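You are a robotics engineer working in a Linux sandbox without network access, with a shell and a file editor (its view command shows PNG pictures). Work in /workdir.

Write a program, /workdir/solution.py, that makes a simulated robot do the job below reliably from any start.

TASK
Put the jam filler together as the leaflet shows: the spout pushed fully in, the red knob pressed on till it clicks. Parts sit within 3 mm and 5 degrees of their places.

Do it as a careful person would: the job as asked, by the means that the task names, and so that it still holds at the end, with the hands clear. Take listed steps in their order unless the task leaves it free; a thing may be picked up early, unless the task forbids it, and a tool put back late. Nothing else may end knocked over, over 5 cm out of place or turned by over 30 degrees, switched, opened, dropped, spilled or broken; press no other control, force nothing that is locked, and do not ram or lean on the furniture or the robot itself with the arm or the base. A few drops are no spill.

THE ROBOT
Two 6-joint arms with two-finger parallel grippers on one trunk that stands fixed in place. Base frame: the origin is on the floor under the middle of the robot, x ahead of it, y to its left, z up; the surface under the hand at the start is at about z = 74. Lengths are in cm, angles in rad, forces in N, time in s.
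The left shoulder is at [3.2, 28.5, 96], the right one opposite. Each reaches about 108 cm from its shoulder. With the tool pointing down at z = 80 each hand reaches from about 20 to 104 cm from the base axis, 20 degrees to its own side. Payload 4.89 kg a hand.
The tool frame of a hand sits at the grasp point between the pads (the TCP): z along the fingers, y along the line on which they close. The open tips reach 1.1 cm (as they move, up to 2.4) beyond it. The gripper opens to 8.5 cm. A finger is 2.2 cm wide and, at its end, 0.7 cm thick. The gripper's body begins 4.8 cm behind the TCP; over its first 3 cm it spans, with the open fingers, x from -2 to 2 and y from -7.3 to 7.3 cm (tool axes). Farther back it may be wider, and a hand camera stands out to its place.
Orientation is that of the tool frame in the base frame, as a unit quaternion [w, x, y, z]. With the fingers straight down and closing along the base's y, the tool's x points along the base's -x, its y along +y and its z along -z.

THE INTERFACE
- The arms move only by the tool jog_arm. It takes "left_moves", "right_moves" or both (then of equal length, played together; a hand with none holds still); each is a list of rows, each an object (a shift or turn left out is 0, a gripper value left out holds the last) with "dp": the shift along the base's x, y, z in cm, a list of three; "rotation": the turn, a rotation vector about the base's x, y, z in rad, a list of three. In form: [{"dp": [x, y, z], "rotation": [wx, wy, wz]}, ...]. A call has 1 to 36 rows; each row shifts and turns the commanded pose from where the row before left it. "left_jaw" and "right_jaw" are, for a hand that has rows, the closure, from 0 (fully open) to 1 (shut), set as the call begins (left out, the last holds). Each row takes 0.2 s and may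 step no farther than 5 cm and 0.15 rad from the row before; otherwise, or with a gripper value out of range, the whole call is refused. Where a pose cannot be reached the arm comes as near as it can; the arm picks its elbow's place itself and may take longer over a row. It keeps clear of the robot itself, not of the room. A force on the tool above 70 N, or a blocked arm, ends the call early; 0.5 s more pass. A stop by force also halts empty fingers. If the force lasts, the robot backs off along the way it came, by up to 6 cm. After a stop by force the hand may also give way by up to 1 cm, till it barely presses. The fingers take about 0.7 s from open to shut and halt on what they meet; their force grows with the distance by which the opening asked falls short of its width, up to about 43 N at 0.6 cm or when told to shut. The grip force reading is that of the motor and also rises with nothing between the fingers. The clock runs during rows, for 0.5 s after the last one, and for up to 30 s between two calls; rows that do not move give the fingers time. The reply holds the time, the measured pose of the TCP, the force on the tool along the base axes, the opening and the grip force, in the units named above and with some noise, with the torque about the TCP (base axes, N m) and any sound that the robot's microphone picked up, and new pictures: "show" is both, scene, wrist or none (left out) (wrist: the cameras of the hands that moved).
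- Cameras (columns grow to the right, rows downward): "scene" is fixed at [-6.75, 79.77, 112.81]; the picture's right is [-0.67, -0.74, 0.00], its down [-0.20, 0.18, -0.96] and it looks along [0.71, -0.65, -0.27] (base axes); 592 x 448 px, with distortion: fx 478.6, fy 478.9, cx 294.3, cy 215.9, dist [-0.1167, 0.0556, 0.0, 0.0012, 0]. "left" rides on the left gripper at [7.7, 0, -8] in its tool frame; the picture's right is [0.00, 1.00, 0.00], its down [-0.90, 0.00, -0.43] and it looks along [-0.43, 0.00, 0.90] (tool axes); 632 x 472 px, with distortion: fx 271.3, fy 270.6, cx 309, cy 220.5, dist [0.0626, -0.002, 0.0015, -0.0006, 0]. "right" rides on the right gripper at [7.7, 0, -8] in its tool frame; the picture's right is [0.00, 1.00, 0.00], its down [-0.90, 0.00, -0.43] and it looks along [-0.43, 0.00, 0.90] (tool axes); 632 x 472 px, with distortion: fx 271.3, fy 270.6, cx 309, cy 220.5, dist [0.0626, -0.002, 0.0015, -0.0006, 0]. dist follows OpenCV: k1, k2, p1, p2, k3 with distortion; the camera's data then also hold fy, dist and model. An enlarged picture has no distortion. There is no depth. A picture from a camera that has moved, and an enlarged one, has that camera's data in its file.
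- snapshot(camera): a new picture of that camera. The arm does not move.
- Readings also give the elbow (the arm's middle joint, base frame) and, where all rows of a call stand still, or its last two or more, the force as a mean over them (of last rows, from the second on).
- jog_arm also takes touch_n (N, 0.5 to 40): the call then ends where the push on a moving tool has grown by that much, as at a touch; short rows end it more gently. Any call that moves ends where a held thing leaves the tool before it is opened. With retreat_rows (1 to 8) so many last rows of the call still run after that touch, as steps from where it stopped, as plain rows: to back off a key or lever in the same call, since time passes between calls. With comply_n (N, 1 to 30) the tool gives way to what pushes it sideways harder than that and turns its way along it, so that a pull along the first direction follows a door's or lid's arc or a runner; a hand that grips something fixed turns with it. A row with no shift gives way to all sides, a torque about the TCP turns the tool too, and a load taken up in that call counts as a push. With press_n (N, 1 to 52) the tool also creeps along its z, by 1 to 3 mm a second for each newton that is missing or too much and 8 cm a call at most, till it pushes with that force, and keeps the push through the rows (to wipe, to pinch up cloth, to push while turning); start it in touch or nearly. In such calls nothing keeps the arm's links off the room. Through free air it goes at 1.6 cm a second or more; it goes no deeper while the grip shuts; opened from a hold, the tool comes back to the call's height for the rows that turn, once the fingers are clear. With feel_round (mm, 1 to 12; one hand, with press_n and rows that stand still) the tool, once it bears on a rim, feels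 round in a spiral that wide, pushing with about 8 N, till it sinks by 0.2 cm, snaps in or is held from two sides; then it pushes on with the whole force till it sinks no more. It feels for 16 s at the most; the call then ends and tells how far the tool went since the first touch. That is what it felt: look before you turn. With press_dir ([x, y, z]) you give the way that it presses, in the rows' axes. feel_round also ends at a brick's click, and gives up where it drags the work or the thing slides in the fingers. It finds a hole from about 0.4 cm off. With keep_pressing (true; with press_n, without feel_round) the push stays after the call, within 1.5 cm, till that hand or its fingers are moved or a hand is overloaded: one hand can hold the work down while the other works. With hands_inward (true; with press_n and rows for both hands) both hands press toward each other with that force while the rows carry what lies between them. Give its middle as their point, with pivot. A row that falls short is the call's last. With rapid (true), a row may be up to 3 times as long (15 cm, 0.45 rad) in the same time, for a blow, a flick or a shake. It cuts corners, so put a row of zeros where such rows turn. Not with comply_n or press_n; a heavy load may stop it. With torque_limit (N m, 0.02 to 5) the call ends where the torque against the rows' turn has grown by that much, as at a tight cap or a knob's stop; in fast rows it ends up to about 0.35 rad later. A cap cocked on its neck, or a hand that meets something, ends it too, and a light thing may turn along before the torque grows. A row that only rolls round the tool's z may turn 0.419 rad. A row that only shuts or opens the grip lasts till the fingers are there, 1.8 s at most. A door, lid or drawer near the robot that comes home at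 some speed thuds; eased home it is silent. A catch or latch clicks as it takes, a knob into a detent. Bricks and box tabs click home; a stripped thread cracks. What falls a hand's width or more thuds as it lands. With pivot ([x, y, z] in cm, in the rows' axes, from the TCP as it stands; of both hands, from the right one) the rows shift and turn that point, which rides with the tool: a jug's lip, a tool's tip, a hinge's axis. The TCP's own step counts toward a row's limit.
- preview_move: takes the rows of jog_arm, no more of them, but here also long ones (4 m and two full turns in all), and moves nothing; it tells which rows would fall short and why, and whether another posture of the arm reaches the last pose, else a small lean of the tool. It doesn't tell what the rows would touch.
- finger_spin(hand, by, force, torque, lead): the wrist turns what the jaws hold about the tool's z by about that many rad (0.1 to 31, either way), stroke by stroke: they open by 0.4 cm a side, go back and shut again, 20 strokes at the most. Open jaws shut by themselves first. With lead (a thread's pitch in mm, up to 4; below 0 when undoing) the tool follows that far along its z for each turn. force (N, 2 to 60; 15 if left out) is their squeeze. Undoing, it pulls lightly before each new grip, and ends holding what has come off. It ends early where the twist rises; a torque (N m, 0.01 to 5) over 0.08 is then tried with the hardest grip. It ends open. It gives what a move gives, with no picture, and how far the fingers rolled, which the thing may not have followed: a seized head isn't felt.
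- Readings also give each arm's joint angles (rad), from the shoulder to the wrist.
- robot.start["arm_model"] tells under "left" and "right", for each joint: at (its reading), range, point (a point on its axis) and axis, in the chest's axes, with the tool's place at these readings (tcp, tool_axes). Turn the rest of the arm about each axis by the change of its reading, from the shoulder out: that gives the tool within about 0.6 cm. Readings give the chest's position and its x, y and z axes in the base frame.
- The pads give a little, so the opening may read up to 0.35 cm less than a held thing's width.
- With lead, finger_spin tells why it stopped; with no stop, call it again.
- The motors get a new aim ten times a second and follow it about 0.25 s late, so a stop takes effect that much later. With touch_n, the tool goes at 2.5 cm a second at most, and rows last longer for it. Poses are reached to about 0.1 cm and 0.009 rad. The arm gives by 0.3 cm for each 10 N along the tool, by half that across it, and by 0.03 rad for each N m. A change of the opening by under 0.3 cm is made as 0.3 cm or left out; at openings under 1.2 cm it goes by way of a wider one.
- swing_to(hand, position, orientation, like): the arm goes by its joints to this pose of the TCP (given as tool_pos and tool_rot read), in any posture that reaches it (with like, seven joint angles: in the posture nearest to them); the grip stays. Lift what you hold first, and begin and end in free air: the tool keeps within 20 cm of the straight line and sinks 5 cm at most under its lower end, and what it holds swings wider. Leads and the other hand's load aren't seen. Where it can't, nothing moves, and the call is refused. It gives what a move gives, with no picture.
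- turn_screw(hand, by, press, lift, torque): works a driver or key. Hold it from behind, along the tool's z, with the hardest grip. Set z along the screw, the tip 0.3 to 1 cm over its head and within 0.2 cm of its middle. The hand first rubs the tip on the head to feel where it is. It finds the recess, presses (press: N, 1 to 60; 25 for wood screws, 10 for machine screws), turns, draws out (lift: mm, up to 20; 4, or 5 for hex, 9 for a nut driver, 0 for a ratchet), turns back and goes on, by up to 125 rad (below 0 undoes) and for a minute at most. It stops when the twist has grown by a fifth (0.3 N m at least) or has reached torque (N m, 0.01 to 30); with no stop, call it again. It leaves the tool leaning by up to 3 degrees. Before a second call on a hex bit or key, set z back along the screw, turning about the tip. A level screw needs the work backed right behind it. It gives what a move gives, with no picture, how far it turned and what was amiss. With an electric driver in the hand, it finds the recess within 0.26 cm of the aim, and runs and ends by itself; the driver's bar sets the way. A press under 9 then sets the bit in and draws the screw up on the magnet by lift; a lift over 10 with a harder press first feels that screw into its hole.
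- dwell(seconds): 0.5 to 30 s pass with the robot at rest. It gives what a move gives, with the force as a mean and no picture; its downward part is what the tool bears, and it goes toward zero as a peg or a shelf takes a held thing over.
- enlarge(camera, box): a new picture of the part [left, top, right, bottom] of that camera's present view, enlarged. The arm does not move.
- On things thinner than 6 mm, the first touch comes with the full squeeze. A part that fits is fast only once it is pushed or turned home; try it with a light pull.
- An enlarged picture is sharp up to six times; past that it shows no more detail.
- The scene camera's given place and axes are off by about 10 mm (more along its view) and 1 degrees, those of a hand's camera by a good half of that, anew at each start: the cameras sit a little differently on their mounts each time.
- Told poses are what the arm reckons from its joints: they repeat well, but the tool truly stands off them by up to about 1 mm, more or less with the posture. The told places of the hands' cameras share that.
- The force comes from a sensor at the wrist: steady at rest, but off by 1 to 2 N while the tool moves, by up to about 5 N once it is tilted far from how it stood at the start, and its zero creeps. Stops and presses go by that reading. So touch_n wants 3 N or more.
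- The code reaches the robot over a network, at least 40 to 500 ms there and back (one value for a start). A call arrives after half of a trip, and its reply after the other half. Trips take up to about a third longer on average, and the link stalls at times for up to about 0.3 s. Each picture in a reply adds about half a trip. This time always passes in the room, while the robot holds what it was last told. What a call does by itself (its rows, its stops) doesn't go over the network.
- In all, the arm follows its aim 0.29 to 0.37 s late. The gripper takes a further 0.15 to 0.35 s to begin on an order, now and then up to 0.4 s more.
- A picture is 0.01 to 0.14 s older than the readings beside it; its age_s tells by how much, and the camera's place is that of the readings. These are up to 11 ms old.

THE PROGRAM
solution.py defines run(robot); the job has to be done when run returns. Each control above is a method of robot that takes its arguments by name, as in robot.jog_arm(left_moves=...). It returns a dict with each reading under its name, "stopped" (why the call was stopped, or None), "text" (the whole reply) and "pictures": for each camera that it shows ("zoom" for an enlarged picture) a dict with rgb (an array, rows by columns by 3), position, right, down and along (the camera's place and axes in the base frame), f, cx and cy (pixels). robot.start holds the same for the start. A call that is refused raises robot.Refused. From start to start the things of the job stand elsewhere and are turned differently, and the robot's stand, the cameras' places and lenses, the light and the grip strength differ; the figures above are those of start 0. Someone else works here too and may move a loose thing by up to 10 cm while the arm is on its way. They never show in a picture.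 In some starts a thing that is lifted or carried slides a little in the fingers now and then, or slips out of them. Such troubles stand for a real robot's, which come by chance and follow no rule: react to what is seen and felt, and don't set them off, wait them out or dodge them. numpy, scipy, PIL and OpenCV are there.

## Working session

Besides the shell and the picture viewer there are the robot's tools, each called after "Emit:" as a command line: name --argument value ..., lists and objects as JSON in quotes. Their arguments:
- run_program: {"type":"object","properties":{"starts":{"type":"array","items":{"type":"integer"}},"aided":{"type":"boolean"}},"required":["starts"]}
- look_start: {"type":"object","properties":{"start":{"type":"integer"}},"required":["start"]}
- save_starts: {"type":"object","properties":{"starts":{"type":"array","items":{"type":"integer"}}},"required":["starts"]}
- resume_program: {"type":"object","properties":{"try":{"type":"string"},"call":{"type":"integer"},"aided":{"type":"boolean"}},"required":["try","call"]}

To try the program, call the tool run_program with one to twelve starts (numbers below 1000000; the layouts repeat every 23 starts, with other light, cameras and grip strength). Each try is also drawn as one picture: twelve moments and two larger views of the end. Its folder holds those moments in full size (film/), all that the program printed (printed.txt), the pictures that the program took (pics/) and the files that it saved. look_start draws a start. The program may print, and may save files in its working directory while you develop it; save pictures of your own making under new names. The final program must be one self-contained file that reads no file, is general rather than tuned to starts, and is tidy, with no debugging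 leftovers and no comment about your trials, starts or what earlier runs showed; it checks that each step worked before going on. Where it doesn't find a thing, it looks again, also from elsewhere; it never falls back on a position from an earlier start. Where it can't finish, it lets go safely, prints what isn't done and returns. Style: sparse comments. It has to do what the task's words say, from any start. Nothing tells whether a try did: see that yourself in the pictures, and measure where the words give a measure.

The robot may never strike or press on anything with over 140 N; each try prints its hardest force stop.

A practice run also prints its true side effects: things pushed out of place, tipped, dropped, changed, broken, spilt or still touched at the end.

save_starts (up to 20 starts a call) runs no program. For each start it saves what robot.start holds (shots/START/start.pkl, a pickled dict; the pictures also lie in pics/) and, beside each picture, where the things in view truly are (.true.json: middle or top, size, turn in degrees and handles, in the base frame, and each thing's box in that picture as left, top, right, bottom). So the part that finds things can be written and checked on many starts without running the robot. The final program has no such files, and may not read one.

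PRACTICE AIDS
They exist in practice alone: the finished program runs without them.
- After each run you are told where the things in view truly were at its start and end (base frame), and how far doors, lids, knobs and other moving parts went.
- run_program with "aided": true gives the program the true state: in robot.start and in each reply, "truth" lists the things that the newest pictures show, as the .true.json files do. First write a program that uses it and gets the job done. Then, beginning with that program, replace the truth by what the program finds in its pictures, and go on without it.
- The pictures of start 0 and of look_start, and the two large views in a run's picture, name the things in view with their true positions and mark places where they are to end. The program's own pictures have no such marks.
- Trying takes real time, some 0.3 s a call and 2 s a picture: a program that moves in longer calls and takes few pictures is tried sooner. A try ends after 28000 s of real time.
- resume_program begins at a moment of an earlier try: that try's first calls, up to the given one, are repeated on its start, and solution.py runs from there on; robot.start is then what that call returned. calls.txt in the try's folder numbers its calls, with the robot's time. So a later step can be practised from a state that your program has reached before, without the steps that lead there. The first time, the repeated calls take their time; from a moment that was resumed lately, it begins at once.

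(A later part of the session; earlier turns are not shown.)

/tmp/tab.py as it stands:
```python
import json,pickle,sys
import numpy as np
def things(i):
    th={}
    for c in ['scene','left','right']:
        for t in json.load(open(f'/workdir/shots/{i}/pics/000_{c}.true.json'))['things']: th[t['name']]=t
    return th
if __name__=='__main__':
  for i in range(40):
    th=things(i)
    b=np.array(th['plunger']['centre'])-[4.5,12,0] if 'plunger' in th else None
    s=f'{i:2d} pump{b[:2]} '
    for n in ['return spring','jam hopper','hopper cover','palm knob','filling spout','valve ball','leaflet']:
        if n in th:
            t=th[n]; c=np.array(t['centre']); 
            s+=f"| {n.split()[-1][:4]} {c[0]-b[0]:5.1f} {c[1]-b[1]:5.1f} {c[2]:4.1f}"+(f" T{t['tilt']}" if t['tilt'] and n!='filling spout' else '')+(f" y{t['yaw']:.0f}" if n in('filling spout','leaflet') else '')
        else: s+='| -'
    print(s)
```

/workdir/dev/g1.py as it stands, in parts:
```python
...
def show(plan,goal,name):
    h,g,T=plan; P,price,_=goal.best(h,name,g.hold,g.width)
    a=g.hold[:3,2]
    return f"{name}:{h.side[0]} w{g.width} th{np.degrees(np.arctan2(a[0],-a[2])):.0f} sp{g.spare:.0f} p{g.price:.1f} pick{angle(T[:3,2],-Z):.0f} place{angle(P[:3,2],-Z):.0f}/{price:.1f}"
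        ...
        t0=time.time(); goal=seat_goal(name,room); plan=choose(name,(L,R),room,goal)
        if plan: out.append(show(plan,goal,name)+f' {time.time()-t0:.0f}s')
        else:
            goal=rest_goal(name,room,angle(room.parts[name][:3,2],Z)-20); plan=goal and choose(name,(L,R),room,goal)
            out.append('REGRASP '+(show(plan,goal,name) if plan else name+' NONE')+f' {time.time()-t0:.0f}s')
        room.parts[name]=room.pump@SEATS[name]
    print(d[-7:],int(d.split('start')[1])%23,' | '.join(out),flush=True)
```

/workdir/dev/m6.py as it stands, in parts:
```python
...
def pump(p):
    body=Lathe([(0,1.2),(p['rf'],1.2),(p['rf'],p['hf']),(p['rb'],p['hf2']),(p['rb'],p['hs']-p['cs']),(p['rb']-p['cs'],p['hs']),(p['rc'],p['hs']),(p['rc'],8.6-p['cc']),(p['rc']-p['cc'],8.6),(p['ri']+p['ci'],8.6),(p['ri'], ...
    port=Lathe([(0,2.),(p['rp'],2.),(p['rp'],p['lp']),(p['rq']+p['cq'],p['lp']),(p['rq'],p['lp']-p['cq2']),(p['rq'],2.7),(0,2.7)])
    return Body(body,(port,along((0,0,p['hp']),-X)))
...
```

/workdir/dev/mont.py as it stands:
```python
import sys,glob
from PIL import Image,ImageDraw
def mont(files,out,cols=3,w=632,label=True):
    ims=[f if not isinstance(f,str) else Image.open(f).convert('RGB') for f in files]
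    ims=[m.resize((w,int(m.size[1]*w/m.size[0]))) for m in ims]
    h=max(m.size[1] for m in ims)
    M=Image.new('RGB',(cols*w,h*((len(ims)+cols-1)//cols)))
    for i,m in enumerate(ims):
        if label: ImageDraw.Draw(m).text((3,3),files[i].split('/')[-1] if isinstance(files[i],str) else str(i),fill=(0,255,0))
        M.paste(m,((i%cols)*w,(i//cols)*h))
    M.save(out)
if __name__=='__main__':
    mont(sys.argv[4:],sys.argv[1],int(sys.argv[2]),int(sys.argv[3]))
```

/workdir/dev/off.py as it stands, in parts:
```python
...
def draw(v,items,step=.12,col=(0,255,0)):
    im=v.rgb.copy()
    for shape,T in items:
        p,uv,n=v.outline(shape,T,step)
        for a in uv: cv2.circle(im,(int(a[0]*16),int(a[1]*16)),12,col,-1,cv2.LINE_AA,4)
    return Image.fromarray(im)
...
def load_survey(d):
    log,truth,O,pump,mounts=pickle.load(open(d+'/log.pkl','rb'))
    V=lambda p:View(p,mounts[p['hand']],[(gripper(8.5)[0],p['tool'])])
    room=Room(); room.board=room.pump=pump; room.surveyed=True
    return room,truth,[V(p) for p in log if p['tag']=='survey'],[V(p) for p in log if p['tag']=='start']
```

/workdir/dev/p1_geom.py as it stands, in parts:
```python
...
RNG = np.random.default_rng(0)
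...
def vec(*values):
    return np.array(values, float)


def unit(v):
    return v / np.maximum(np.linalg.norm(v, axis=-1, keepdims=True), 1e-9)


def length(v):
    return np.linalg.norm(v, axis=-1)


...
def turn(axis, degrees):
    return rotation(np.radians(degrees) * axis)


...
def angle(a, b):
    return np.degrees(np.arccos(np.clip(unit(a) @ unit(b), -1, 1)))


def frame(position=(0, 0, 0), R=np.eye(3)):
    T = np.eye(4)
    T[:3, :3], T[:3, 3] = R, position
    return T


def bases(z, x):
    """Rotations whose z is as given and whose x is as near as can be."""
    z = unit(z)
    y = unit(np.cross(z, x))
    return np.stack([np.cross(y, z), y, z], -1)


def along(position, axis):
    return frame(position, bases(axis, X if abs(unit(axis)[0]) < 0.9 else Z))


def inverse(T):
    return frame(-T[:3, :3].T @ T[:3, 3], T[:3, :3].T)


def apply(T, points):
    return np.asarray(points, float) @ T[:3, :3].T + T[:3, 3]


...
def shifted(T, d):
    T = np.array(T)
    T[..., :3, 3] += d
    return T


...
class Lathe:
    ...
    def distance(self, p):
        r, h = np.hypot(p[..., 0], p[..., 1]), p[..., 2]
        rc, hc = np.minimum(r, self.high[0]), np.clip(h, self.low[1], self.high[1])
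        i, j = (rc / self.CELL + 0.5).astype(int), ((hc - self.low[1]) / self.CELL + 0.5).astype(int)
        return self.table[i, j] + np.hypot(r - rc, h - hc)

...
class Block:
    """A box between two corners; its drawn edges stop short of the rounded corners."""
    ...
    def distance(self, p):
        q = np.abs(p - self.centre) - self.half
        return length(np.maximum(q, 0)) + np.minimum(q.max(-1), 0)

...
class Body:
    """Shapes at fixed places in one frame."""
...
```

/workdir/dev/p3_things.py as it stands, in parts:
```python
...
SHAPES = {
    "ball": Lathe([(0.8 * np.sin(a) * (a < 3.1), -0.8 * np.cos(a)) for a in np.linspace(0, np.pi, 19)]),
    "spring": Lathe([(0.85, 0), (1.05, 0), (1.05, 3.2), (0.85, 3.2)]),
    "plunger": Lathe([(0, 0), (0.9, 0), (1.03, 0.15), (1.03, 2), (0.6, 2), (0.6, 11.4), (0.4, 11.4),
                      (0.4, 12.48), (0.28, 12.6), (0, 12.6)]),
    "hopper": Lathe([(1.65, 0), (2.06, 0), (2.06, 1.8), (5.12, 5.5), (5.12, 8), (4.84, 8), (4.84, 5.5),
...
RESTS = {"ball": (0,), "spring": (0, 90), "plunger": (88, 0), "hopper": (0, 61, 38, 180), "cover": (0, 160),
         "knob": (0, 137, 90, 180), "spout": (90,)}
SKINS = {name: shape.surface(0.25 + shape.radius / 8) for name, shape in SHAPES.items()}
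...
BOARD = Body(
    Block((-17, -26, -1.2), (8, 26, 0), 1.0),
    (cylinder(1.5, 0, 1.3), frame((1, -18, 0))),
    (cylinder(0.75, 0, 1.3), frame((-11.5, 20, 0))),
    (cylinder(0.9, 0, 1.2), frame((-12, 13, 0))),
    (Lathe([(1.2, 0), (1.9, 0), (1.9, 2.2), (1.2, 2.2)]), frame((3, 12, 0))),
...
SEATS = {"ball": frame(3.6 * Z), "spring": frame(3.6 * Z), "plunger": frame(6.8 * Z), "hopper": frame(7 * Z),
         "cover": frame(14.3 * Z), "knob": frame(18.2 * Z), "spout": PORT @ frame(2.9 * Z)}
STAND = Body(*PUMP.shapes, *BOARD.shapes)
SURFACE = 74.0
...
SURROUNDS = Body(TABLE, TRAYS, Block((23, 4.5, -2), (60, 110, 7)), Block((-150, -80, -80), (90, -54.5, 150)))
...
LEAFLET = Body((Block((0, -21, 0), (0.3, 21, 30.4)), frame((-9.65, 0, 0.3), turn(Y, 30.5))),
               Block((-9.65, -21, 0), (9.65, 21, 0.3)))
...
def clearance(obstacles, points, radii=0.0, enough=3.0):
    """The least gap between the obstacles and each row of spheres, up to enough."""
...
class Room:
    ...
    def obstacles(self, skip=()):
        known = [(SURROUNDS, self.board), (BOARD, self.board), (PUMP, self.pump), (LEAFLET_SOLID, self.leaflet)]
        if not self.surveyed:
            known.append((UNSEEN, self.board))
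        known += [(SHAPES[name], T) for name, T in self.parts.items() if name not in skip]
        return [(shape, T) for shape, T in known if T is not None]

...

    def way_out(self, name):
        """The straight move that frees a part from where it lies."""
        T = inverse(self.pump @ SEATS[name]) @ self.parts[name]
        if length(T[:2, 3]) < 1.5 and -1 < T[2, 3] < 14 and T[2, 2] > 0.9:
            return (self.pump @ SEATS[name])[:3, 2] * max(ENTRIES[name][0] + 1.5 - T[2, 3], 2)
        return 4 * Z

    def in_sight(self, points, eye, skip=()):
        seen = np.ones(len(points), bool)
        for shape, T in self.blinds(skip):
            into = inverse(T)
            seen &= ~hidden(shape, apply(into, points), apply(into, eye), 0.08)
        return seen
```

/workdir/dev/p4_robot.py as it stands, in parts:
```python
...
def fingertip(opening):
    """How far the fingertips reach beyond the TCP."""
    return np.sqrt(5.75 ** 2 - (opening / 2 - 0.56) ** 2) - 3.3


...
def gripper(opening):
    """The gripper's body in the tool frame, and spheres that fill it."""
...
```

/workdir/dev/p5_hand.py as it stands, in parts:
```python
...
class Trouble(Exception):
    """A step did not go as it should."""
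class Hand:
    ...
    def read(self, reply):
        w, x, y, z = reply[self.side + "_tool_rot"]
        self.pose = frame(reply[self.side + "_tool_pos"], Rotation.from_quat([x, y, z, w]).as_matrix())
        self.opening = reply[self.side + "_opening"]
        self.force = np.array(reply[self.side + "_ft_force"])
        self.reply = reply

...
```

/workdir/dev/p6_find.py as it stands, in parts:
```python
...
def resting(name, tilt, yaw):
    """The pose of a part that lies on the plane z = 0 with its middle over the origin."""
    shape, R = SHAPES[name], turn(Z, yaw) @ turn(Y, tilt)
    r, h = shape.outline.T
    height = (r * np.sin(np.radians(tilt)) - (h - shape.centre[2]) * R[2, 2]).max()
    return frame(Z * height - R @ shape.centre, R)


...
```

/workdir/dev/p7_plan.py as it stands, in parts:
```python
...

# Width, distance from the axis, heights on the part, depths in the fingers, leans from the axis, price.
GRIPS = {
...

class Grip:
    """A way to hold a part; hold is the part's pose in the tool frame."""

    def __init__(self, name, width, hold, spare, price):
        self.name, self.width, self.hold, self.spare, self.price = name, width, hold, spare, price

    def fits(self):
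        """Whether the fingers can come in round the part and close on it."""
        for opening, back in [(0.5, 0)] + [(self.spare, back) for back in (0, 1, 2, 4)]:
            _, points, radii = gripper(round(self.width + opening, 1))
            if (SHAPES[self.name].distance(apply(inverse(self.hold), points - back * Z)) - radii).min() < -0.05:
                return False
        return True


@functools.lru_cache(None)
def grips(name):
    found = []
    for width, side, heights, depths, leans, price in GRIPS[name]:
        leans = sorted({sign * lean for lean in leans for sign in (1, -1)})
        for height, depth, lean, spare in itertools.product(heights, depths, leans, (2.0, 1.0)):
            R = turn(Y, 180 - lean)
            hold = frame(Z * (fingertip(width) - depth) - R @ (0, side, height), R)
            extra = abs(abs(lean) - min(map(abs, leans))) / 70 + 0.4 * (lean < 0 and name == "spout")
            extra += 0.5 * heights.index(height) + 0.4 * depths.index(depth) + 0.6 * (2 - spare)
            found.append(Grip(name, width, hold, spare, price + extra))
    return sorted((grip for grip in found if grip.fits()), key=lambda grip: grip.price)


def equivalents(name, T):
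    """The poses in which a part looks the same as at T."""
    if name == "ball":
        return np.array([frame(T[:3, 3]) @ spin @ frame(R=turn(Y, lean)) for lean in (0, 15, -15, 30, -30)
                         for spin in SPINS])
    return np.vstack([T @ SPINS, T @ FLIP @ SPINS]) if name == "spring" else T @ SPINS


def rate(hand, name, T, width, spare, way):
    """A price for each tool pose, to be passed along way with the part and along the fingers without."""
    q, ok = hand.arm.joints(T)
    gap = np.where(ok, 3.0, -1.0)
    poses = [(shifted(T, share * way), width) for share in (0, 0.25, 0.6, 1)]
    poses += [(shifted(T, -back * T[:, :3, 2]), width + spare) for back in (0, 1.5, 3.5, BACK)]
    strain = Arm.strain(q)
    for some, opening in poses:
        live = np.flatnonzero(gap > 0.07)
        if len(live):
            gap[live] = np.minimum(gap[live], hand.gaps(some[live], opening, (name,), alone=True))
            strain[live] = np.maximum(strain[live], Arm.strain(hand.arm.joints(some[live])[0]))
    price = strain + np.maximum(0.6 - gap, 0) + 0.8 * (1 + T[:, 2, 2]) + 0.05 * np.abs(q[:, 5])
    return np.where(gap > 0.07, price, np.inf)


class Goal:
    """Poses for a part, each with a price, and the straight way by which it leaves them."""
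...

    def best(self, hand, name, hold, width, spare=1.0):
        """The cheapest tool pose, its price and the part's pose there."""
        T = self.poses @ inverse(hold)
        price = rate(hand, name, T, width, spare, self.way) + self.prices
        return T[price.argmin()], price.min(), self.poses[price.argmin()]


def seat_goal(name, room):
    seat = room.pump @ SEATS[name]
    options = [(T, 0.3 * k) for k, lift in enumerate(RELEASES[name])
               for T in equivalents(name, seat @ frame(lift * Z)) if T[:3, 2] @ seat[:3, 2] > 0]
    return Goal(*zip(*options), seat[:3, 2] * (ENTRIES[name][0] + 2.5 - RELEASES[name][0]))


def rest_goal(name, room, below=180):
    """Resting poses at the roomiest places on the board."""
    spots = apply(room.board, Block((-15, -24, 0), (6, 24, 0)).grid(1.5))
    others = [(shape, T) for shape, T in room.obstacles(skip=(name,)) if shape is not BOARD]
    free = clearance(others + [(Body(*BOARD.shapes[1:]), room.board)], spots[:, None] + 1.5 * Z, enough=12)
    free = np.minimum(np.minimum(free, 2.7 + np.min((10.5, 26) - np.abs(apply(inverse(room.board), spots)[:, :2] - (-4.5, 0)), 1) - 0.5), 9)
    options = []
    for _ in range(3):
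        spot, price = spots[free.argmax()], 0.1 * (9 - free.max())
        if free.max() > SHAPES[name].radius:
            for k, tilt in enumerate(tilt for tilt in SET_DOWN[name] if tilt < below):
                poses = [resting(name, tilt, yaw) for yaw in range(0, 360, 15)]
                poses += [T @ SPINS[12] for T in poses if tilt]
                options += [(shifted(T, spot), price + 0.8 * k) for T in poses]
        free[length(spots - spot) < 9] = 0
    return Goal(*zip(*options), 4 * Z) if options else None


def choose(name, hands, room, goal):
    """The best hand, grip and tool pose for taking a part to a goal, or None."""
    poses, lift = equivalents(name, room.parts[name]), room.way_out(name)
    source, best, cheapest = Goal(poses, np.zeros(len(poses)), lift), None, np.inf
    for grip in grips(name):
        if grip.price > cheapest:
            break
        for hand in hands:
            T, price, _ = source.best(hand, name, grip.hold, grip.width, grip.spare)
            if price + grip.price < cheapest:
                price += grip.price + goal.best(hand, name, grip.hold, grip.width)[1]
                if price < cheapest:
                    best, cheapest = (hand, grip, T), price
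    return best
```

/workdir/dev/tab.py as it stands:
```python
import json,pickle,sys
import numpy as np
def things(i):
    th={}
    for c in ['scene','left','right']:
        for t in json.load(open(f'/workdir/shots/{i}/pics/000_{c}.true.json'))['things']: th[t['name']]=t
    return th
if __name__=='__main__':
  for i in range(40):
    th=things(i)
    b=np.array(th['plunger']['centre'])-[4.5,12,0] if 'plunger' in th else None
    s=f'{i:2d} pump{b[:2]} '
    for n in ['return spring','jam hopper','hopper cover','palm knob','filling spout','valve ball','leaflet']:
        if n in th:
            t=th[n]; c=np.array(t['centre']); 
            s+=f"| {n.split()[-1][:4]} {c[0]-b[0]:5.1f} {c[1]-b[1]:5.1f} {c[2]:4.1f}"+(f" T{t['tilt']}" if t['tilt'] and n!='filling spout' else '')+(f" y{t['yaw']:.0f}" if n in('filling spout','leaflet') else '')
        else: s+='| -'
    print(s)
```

```bash
cd /workdir/dev; python3 - <<'E'
s=open('p1_geom.py').read()
s=s.replace("bases(axis, X if abs(unit(axis)[0]) < 0.9 else Z))","bases(axis, X if abs(unit(axis)[2]) > 0.94 else Z))")
open('p1_geom.py','w').write(s)

s=open('p3_things.py').read()
a=s.index('    def way_out'); b=s.index('    def in_sight')
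s=s[:a]+'''    def way_out(self, name):
        """The straight move that frees a part from where it lies."""
        T, seat = self.parts[name], self.pump @ SEATS[name]
        off = inverse(seat) @ T
        if length(off[:2, 3]) < 1.5 and -1 < off[2, 3] < 14 and off[2, 2] > 0.9:
            return seat[:3, 2] * max(ENTRIES[name][0] + 1.5 - off[2, 3], 2)
        lifts = np.outer((1.5, 2.5, 3.5, 5), Z)
        return lifts[clearance(self.obstacles((name,)), apply(T, SKINS[name]) + lifts[:, None], enough=1.0).argmax()]

'''+s[b:]
s=s.replace('''STAND = Body(''','''# Measured back from each seat: where a part meets what is already there, and where it may be let go.
ENTRIES = {"ball": (6.2,), "spring": (5,), "plunger": (1.8,), "hopper": (12.4, 1.6), "cover": (5.1,), "knob": (1.2,),
           "spout": (1.8,)}
RELEASES = {"ball": (5.7, 6.0, 6.3), "spring": (3.7, 4.1, 4.5), "plunger": (0,), "hopper": (0, 0.8), "cover": (0,),
            "knob": (0.15,), "spout": (0,)}
STAND = Body(''')
open('p3_things.py','w').write(s)

s=open('p7_plan.py').read()
a=s.index('# Width, dist'); b=s.index('class Grip')
s=s[:a]+'''# Width, (height on the part, depth in the fingers) in order of liking, and leans of the tool from the axis.
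GRIPS = {
    "ball": (1.6, ((0, 0.45),), (0,)),
    "spring": (2.1, ((2.3, 0.7), (2.3, 0.4), (2.3, 0.1)), range(0, 91, 10)),
    "plunger": (1.2, ((9.5, 1.3), (6.5, 1.0), (6.5, 0.4), (6.5, 0)), range(0, 91, 10)),
    "hopper": (4.12, ((0.6, 1.0), (0.6, 0.6)), range(60, 181, 10)),
    "cover": (2.6, ((2.05, 0.7), (2.1, 0.45)), range(0, 31, 10)),
    "knob": (3.6, ((1.6, 0.8), (1.6, 0.4), (1.9, 0.3)), range(0, 181, 10)),
    "spout": (2.3, ((3.4, 0.7), (3.3, 0.4)), range(40, 91, 10)),
}
SET_DOWN = {**RESTS, "plunger": (88,), "hopper": (0, 61), "cover": (0,), "knob": (0, 57, 90)}
SPINS = np.array([frame(R=turn(Z, a)) for a in range(0, 360, 10)])
FLIP = frame(3.2 * Z, turn(X, 180))
BACK = 6.0


'''+s[b:]
a=s.index('class Grip'); b=s.index('def equivalents')
s=s[:a]+'''class Grip:
    """A way to hold a part, with one of its points at a spot of the pads; hold is its pose in the tool frame."""

    def __init__(self, name, width, point, across, depth, lean, spare, price):
        self.name, self.width, self.spare = name, width, spare
        R = turn(Y, 180 - lean)
        self.hold = frame((across, 0, fingertip(width) - depth) - R @ point, R)
        self.price = price + abs(lean) / 70 + 0.6 * (2 - spare)

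    def fits(self):
        """Whether the fingers can come in round the part and close on it."""
        for opening, back in [(0.5, 0)] + [(self.spare, back) for back in (0, 1, 2, 4)]:
            _, points, radii = gripper(round(self.width + opening, 1))
            if (SHAPES[self.name].distance(apply(inverse(self.hold), points - back * Z)) - radii).min() < -0.05:
                return False
        return True


@functools.lru_cache(None)
def grips(name):
    width, places, leans = GRIPS[name]
    found = [Grip(name, width, height * Z, 0, depth, sign * lean, spare, 0.4 * k)
             for k, (height, depth) in enumerate(places) for lean in leans for sign in (1, -1)[:1 + (lean > 0)]
             for spare in (2, 1)]
    if name == "hopper":
        rim = [(0, 0, 2), (10, 0, 1.8), (20, 0, 1.6), (30, 0, 1.35), (40, 0, 1.1), (50, 0.1, 1.15), (60, 0.35, 1.3)]
        found += [Grip(name, 0.4, vec(0, side, 8), -sign * across, depth, sign * lean, spare, 0)
                  for lean, across, depth in rim for sign in (1, -1)[:1 + (lean > 0)] for side in (4.93, -4.93)
                  for spare in (2, 1.2)]
    return sorted((grip for grip in found if grip.fits()), key=lambda grip: grip.price)


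'''+s[b:]
s=s.replace('''    return np.vstack([T @ SPINS, T @ FLIP @ SPINS]) if name == "spring" else T @ SPINS''','''    return np.vstack([along(end[:3, 3], end[:3, 2]) @ SPINS for end in [T] + [T @ FLIP] * (name == "spring")])''')
a=s.index('def rest_goal'); b=s.index('def choose')
s=s[:a]+'''def rest_goal(name, room):
    """Resting poses at roomy places on the board; those that face up or toward the robot are easiest to take."""
    grid = Block((-13, -22, 0), (4, 22, 0)).grid(2.0)
    spots, edge = apply(room.board, grid), ((12.5, 26) - np.abs(grid[:, :2] + (4.5, 0))).min(1)
    others = [(Body(*BOARD.shapes[1:]), room.board)]
    others += [(shape, T) for shape, T in room.obstacles(skip=(name,)) if shape not in (BOARD, SURROUNDS)]
    options = []
    for tilt, yaw in itertools.product(SET_DOWN[name], range(0, 360, 20)):
        T = resting(name, tilt, yaw)
        free = clearance(others, apply(T, SKINS[name][::3]) + spots[:, None], enough=5.0)
        free = np.minimum(free, edge - 0.5 * SHAPES[name].radius) + 0.3 * RNG.random(len(free))
        for _ in range(3):
            if free.max() > 1.3:
                price = angle(T[:3, 2], vec(-0.4, 0, 1)) / 25 + (5 - free.max()) / 4
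                options += [(shifted(T, spots[free.argmax()]) @ spin, price) for spin in SPINS[::18]]
            free[length(spots - spots[free.argmax()]) < 7] = 0
    if not options:
        raise Trouble(f"no room to set the {name} down")
    return Goal(*zip(*options), 4 * Z)


'''+s[b:]
s=s.replace('''    source, best, cheapest = Goal(poses, np.zeros(len(poses)), lift), None, np.inf
    for grip in grips(name):
        if grip.price > cheapest:
            break''','''    source, best, cheapest = Goal(poses, np.zeros(len(poses)), lift), None, np.inf
    for grip in grips(name):
        if grip.price + goal.prices.min() + 0.2 > cheapest:
            break''')
open('p7_plan.py','w').write(s)
s=open('g1.py').read()
s=s.replace("rest_goal(name,room,angle(room.parts[name][:3,2],Z)-20); plan=goal and choose(name,(L,R),room,goal)","rest_goal(name,room); plan=choose(name,(L,R),room,goal)")
s=s.replace("""        room.parts[name]=room.pump@SEATS[name]""","""            if plan:
                h,g,T=plan; P=goal.best(h,name,g.hold,g.width)[2]; room.parts[name]=P; goal=seat_goal(name,room); plan=choose(name,(L,R),room,goal)
                out.append(f'AT {np.round(P[:3,3]-room.board[:3,3])} {np.round(P[:3,2],1)} THEN '+(show(plan,goal,name) if plan else 'NONE'))
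        room.parts[name]=room.pump@SEATS[name]""")
s=s.replace("if plan: out.append(show(plan,goal,name)+f' {time.time()-t0:.0f}s')","if plan: out+=[show(plan,goal,name)+f' {time.time()-t0:.0f}s']*(plan[1].price>.5 or d[-2:]=='t1')")
open('g1.py','w').write(s)
E
python3 - <<'E'
exec(open('/workdir/dev/off.py').read())
for g in grips('hopper'):
    if g.width<1 and g.hold[1,3]>0: a=g.hold[:3,2]; print(round(np.degrees(np.arctan2(a[0],-a[2]))),g.spare,end='; ')
E
(python3 g1.py ../runs/017_* ../runs/018_start{48,57} > /tmp/o1 2>&1 &  python3 g1.py ../runs/018_start{58,59,6*} > /tmp/o2 2>&1; wait); cat /tmp/o1 /tmp/o2 | sed 's/| spout:r w2.3 th40 sp2 p0.6 pick50 place50.* *$//'
```

```text
0 2; 10 2; -10 2; 20 2; -20 2; 30 2; -30 2; 0 1.2; 40 2; -40 2; 10 1.2; -10 1.2; 50 2; -50 2; 20 1.2; -20 1.2; 30 1.2; -30 1.2; 40 1.2; -40 1.2; 50 1.2; -50 1.2; _start1 1 ball:r w1.6 th0 sp2 p0.0 pick0 place0/0.4 4s | spring:r w2.1 th-10 sp2 p0.1 pick10 place10/0.4 3s | plunger:r w1.2 th-20 sp2 p0.3 pick20 place20/0.1 1s | hopper:r w0.4 th-40 sp2 p0.6 pick40 place40/0.2 5s | cover:r w2.6 th10 sp2 p0.1 pick10 place10/0.1 1s | knob:l w3.6 th-20 sp2 p0.3 pick20 place20/0.1 3s | spout:r w2.3 th60 sp2 p0.9 pick30 place30/0.4 5s
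start10 10 hopper:r w0.4 th-40 sp2 p0.6 pick40 place40/0.2 6s | spout:r w2.3 th60 sp2 p0.9 pick30 place30/0.4 5s
_start3 3 spring:r w2.1 th70 sp2 p1.4 pick20 place70/1.2 10s | hopper:r w0.4 th-40 sp2 p0.6 pick40 place40/0.2 4s | spout:r w2.3 th60 sp2 p0.9 pick30 place30/0.4 6s
_start6 6 hopper:r w0.4 th-40 sp2 p0.6 pick40 place40/0.2 3s | spout:r w2.3 th60 sp2 p0.9 pick30 place30/0.4 6s
_start7 7 hopper:r w0.4 th-40 sp2 p0.6 pick40 place40/0.2 3s | spout:r w2.3 th60 sp2 p0.9 pick30 place30/0.4 5s
_start8 8 hopper:r w4.12 th80 sp2 p1.1 pick19 place80/2.1 5s | spout:r w2.3 th60 sp2 p0.9 pick30 place30/0.4 7s
start48 2 hopper:r w4.12 th80 sp2 p1.5 pick26 place80/2.0 3s | spout:r w2.3 th60 sp2 p0.9 pick30 place30/0.4 6s
start57 11 hopper:r w0.4 th-40 sp2 p0.6 pick40 place40/0.2 3s | spout:r w2.3 th60 sp2 p0.9 pick30 place30/0.4 6s
start58 12 hopper:r w4.12 th80 sp2 p1.5 pick27 place80/1.6 4s | REGRASP knob:r w3.6 th150 sp2 p2.5 pick17 place60/3.3 24s | AT [-10. -15.   2.] [-0.8  0.6  0. ] THEN knob:r w3.6 th-20 sp2 p0.3 pick70 place20/0.0 | spout:r w2.3 th60 sp2 p0.9 pick30 place30/0.4 4s
start59 13 hopper:r w0.4 th-40 sp2 p0.6 pick40 place40/0.2 4s | spout:r w2.3 th60 sp2 p0.9 pick30 place30/0.4 4s
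start60 14 spring:r w2.1 th-20 sp2 p0.7 pick20 place20/0.4 6s | hopper:r w0.4 th-40 sp2 p0.6 pick40 place40/0.2 3s | spout:r w2.3 th60 sp2 p0.9 pick30 place30/0.4 7s
start61 15 REGRASP spring NONE 13s | hopper:r w4.12 th80 sp2 p1.1 pick20 place80/1.7 4s | spout:r w2.3 th60 sp2 p0.9 pick30 place30/0.4 6s
start62 16 hopper:l w0.4 th-40 sp2 p0.6 pick40 place40/0.2 6s | REGRASP knob:r w3.6 th130 sp2 p1.9 pick8 place40/3.0 17s | AT [ -6. -16.   2.] [-1.  0.  0.] THEN knob:l w3.6 th-30 sp2 p0.4 pick60 place30/0.1 | spout:r w2.3 th60 sp2 p0.9 pick30 place30/0.4 6s
start63 17 hopper:r w4.12 th80 sp2 p1.5 pick27 place80/1.5 4s | REGRASP knob:r w3.6 th150 sp2 p2.1 pick13 place60/3.8 42s | AT [-10. -13.   2.] [-0.8  0.6  0. ] THEN knob:l w3.6 th40 sp2 p0.6 pick50 place40/0.3 | spout:r w2.3 th60 sp2 p0.9 pick30 place30/0.4 7s
start65 19 hopper:r w0.4 th-40 sp2 p0.6 pick40 place40/0.2 3s | spout:r w2.3 th60 sp2 p0.9 pick30 place30/0.4 8s
start66 20 hopper:r w0.4 th-50 sp2 p0.7 pick14 place50/0.3 1s | spout:r w2.3 th60 sp2 p0.9 pick30 place30/0.4 5s
start68 22 hopper:r w0.4 th-50 sp2 p0.7 pick12 place50/0.3 1s | spout:r w2.3 th60 sp2 p0.9 pick30 place30/0.4 5s
```

```bash
cd /workdir/dev; python3 g3.py ../runs/018_start61 spring '(80,70,60,-60,-50,50)' r pg; python3 - <<'E'
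exec(open('/workdir/dev/off.py').read())
room,truth,vs,sv=load_survey('../runs/018_start61'); print(truth['return spring'],room.board[:3,3])
room.leaflet,room.parts=pickle.load(open('../runs/018_start61/room.pkl','rb'))
mont([draw(v,[(LEAFLET,room.leaflet),(SHAPES['spring'],room.parts['spring'])],.4) for v in vs[2:]],'/tmp/a.png',2,900)
E
```

```text
w2.1 th50 p1.3 r (-1.69, 'BOARD[ 8.6  0.4 -9.7]', 'back1.5', [-0.2, 0.7, -0.7]) (0.53, 'PUMP[-1.1  1.1  2.4]', 'way0', [0.8, -0.1, -0.6])
w2.1 th-50 p1.3 r (-0.81, 'SURROUNDS[-1.1 -2.3  2.4]', 'back0', [0.2, 0.7, -0.6]) (0.53, 'PUMP[1.1 1.1 2.4]', 'way0', [0.8, 0.1, -0.6])
w2.1 th60 p1.5 r (-0.63, 'plunger[ 8.6  0.4 -9.7]', 'back3.5', [-0.2, 0.6, -0.8]) (0.53, 'PUMP[-1.1  1.1  2.4]', 'way0', [0.9, -0.2, -0.5])
w2.1 th-60 p1.5 r (-0.42, 'SURROUNDS[-1.1 -2.3  2.4]', 'back0', [0.1, 0.6, -0.8]) (0.53, 'PUMP[1.1 1.1 2.4]', 'way0', [0.9, 0.2, -0.5])
w2.1 th70 p1.6 r (-0.66, 'SURROUNDS[1.1 2.3 2.4]', 'back0', [0.3, 0.5, -0.8]) (0.55, 'PUMP[-1.1  1.1  2.4]', 'way0', [0.9, -0.3, -0.3])
w2.1 th50 p1.7 r (-1.65, 'BOARD[ 8.3  0.4 -9.2]', 'back1.5', [-0.2, 0.7, -0.7]) (0.71, 'PUMP[-1.1  1.1  2.4]', 'way0', [0.8, -0.1, -0.6])
w2.1 th-50 p1.7 r (-0.62, 'SURROUNDS[-1.1 -2.3  2.4]', 'back0', [0.2, 0.7, -0.6]) (0.71, 'PUMP[1.1 1.1 2.4]', 'way0', [0.8, 0.1, -0.6])
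w2.1 th80 p1.7 r (-0.58, 'LEAFLET_SOLID[ -4.7   0.5 -11.2]', 'way1', [-0.0, 0.3, -1.0]) (0.61, 'PUMP[-1.1  1.1  2.4]', 'way0', [0.0, 1.0, -0.2])
w2.1 th60 p1.9 r (-0.53, 'SURROUNDS[1.1 2.3 2.4]', 'back0', [0.2, 0.6, -0.7]) (0.67, 'PUMP[-1.1  1.1  2.4]', 'way0', [0.9, -0.2, -0.5])
w2.1 th-60 p1.9 r (-0.19, 'SURROUNDS[-1.1 -2.3  2.4]', 'back0', [0.1, 0.6, -0.8]) (0.67, 'PUMP[1.1 1.1 2.4]', 'way0', [0.9, 0.2, -0.5])
w2.1 th70 p2.0 r (-0.41, 'SURROUNDS[1.1 2.3 2.4]', 'back0', [0.3, 0.5, -0.8]) (0.65, 'PUMP[-1.1  1.1  2.4]', 'way0', [0.9, -0.3, -0.3])
w2.1 th50 p2.1 r (-1.61, 'BOARD[ 8.6  0.4 -9.7]', 'back0', [-0.2, 0.7, -0.7]) (0.9, 'PUMP[-1.1  1.1  2.4]', 'way0', [0.8, -0.1, -0.6])
w2.1 th-50 p2.1 r (-0.43, 'SURROUNDS[-1.1 -2.3  2.4]', 'back0', [0.2, 0.7, -0.6]) (0.9, 'PUMP[1.1 1.1 2.4]', 'way0', [0.8, 0.1, -0.6])
w2.1 th80 p2.1 r (-0.55, 'LEAFLET_SOLID[ -4.7   0.5 -11.2]', 'way1', [-0.0, 0.3, -1.0]) (0.67, 'PUMP[-1.1  1.1  2.4]', 'way0', [0.0, 1.0, -0.2])
w2.1 th60 p2.3 r (-0.35, 'plunger[ 8.6 -0.4 -9.7]', 'back3.5', [0.2, 0.6, -0.7]) (0.81, 'PUMP[-1.1  1.1  2.4]', 'way0', [0.9, -0.2, -0.5])
w2.1 th-60 p2.3 r (0.05, 'SURROUNDS[-1.1  2.3  2.4]', 'back0', [-0.2, 0.6, -0.8]) (0.81, 'PUMP[1.1 1.1 2.4]', 'way0', [0.9, 0.2, -0.5])
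w2.1 th70 p2.4 r (-0.15, 'SURROUNDS[1.1 2.3 2.4]', 'back0', [0.3, 0.5, -0.8]) (0.76, 'PUMP[-1.1  1.1  2.4]', 'way0', [0.9, -0.3, -0.3])
w2.1 th80 p2.5 r (-0.33, 'SURROUNDS[1.1 2.3 2.4]', 'back0', [0.5, 0.3, -0.8]) (0.73, 'PUMP[-1.1  1.1  2.4]', 'way0', [0.0, 1.0, -0.2])
{'name': 'return spring', 'centre': [83.2, 13.4, 75.2], 'size': [2.1, 2.1, 3.2], 'yaw': -10.0, 'tilt': 83, 'foot_top_z': [73.5, 76.8]} [ 80.95033761 -16.06099709  75.19273027]
```

View /tmp/a.png

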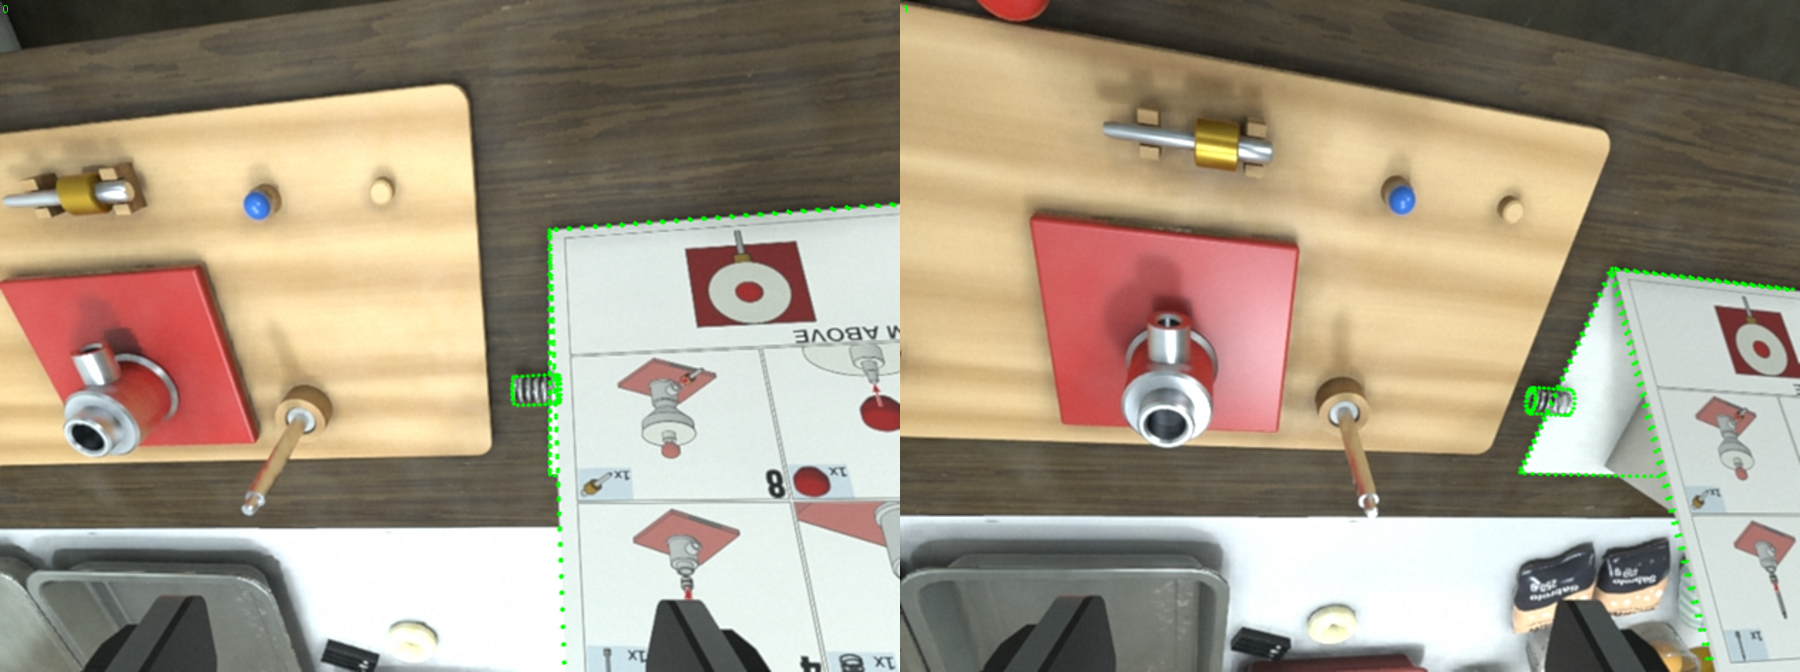

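```bash
cd /workdir/dev; python3 - <<'E'
s=open('p7_plan.py').read()
s=s.replace("BACK = 6.0\n","RUN_UP = 3.0\n")
s=s.replace("for back in (0, 1.5, 3.5, BACK)]","for back in spare * RUN_UP * vec(0, 0.25, 0.6, 1)]")
s=s.replace("def best(self, hand, name, hold, width, spare=1.0):","def best(self, hand, name, hold, width, spare=1.2):")
s=s.replace("rim = [(0, 0, 2), (10, 0, 1.8), (20, 0, 1.6), (30, 0, 1.35), (40, 0, 1.1), (50, 0.1, 1.15), (60, 0.35, 1.3)]","rim = [(0, 0, 2), (10, 0, 1.9), (20, 0, 1.8), (30, 0, 1.6), (40, 0, 1.4), (50, 0, 1.3)]")
s=s.replace("rim = [(0, 0, 2), (10, 0, 1.9), (20, 0, 1.8), (30, 0, 1.6), (40, 0, 1.4), (50, 0, 1.3)]\n        ","")
s=s.replace('''found += [Grip(name, 0.4, vec(0, side, 8), -sign * across, depth, sign * lean, spare, 0)
                  for lean, across, depth in rim for sign in (1, -1)[:1 + (lean > 0)] for side in (4.93, -4.93)
                  for spare in (2, 1.2)]''','''found += [Grip(name, 0.4, vec(0, side, 8), 2 - abs(lean) / 65, lean, spare, 0)
                  for lean in range(-50, 51, 10) for side in (4.93, -4.93) for spare in (2, 1.2)]''')
s=s.replace("def __init__(self, name, width, point, across, depth, lean, spare, price):","def __init__(self, name, width, point, depth, lean, spare, price):")
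s=s.replace("frame((across, 0, fingertip(width) - depth) - R @ point, R)","frame(Z * (fingertip(width) - depth) - R @ point, R)")
s=s.replace("height * Z, 0, depth, sign","height * Z, depth, sign")
s=s.replace("A way to hold a part, with one of its points at a spot of the pads; hold is its pose in the tool frame.","A way to hold a part, with one of its points that deep in the fingers; hold is its pose in the tool frame.")
s=s.replace('''"spring": (2.1, ((2.3, 0.7), (2.3, 0.4), (2.3, 0.1)), range(0, 91, 10)),''','''"spring": (2.1, ((2.3, 0.7), (2.3, 0.4), (2.3, 0.1)), (0, 10, 20, 30, 40, *range(50, 91, 5))),''')
open('p7_plan.py','w').write(s)
E
python3 g1.py ../runs/018_start{61,66} ../runs/017_start3
```

```text
start61 15 spring:r w2.1 th75 sp2 p1.9 pick24 place75/1.2 12s | hopper:r w4.12 th80 sp2 p1.1 pick20 place80/1.7 5s | spout:r w2.3 th60 sp2 p0.9 pick30 place30/0.4 5s
start66 20 hopper:r w0.4 th-50 sp2 p0.7 pick14 place50/0.3 1s | spout:r w2.3 th60 sp2 p0.9 pick30 place30/0.4 5s
_start3 3 spring:r w2.1 th70 sp2 p1.4 pick20 place70/1.1 17s | hopper:r w0.4 th-40 sp2 p0.6 pick40 place40/0.3 5s | spout:r w2.3 th60 sp2 p0.9 pick30 place30/0.4 5s
```

```bash
cd /workdir/runs; grep -h -i "heard" */printed.txt | cut -c1-420 | head -8; grep -h "^dict_keys" */printed.txt | head -1; cat 017_start1/printed.txt; grep -h "stopped\|ended\|touch" 0*/printed.txt | sed 's/.*| \(.*\) |.*/\1/' | cut -c1-260 | sort | uniq | head -8
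```

```text
push | [ 0.02 -0.06 21.12] F [-1.3  0.3 15.9] M [-0.11, -0.01, 0.01] open 3.48 42.6 | ['heard: snap']
dict_keys(['stopped', 'text', 'time_s', 'left_tool_pos', 'left_tool_rot', 'left_ft_force', 'left_wrist_torque', 'left_opening', 'left_gripper_force', 'left_joint angles', 'left_elbow', 'right_tool_pos', 'right_tool_rot', 'right_ft_force', 'right_wrist_torque', 'right_opening', 'right_gripper_force', 'right_joint angles', 'right_elbow', 'chest position', 'chest axes', 'taken', 'truth', 'pictures', 'arm_model'])
score 0.34 0.57 err [-0.04, -0.07, -0.04, 0.0, 0.0, -0.01] t 66.4 99
grip 22.6 20.6
    h.jog([top(vec(*xy,z1),yaw)],pace=.3,touch_n=n,still=2); say(h,'in'); ; h.picture(O+(0,0,z1-3),5)
[-0.01  0.   21.27] F [-0.3  0.5  0.8] M [-0.11, -0.04, 0.01] open 3.48 43.4
[-2.07  7.75  3.78] F [ 0.1  0.4 -0.6] M [-0.24, -0.03, 0.05] open 0.0 32.7
[-5.97 11.58  2.47] F [0.2 0.5 0.8] M [-0.08, -0.03, 0.03] open 0.0 33.5
[-5.98 11.55  2.47] F [0.3 0.3 0.4] M [-0.06, -0.02, 0.03] open 0.0 33.5
[-7.33 -0.04  6.08] F [-1.8  2.   0.4] M [-0.03, -0.11, -0.02] open 2.28 42.8
[-7.34 -0.01  6.1 ] F [-1.5  0.5  0.1] M [-0.06, -0.03, -0.08] open 2.28 42.6
[-7.34 -0.06  6.07] F [-1.8  2.2  0.6] M [-0.06, -0.1, -0.05] open 2.28 43.0
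```

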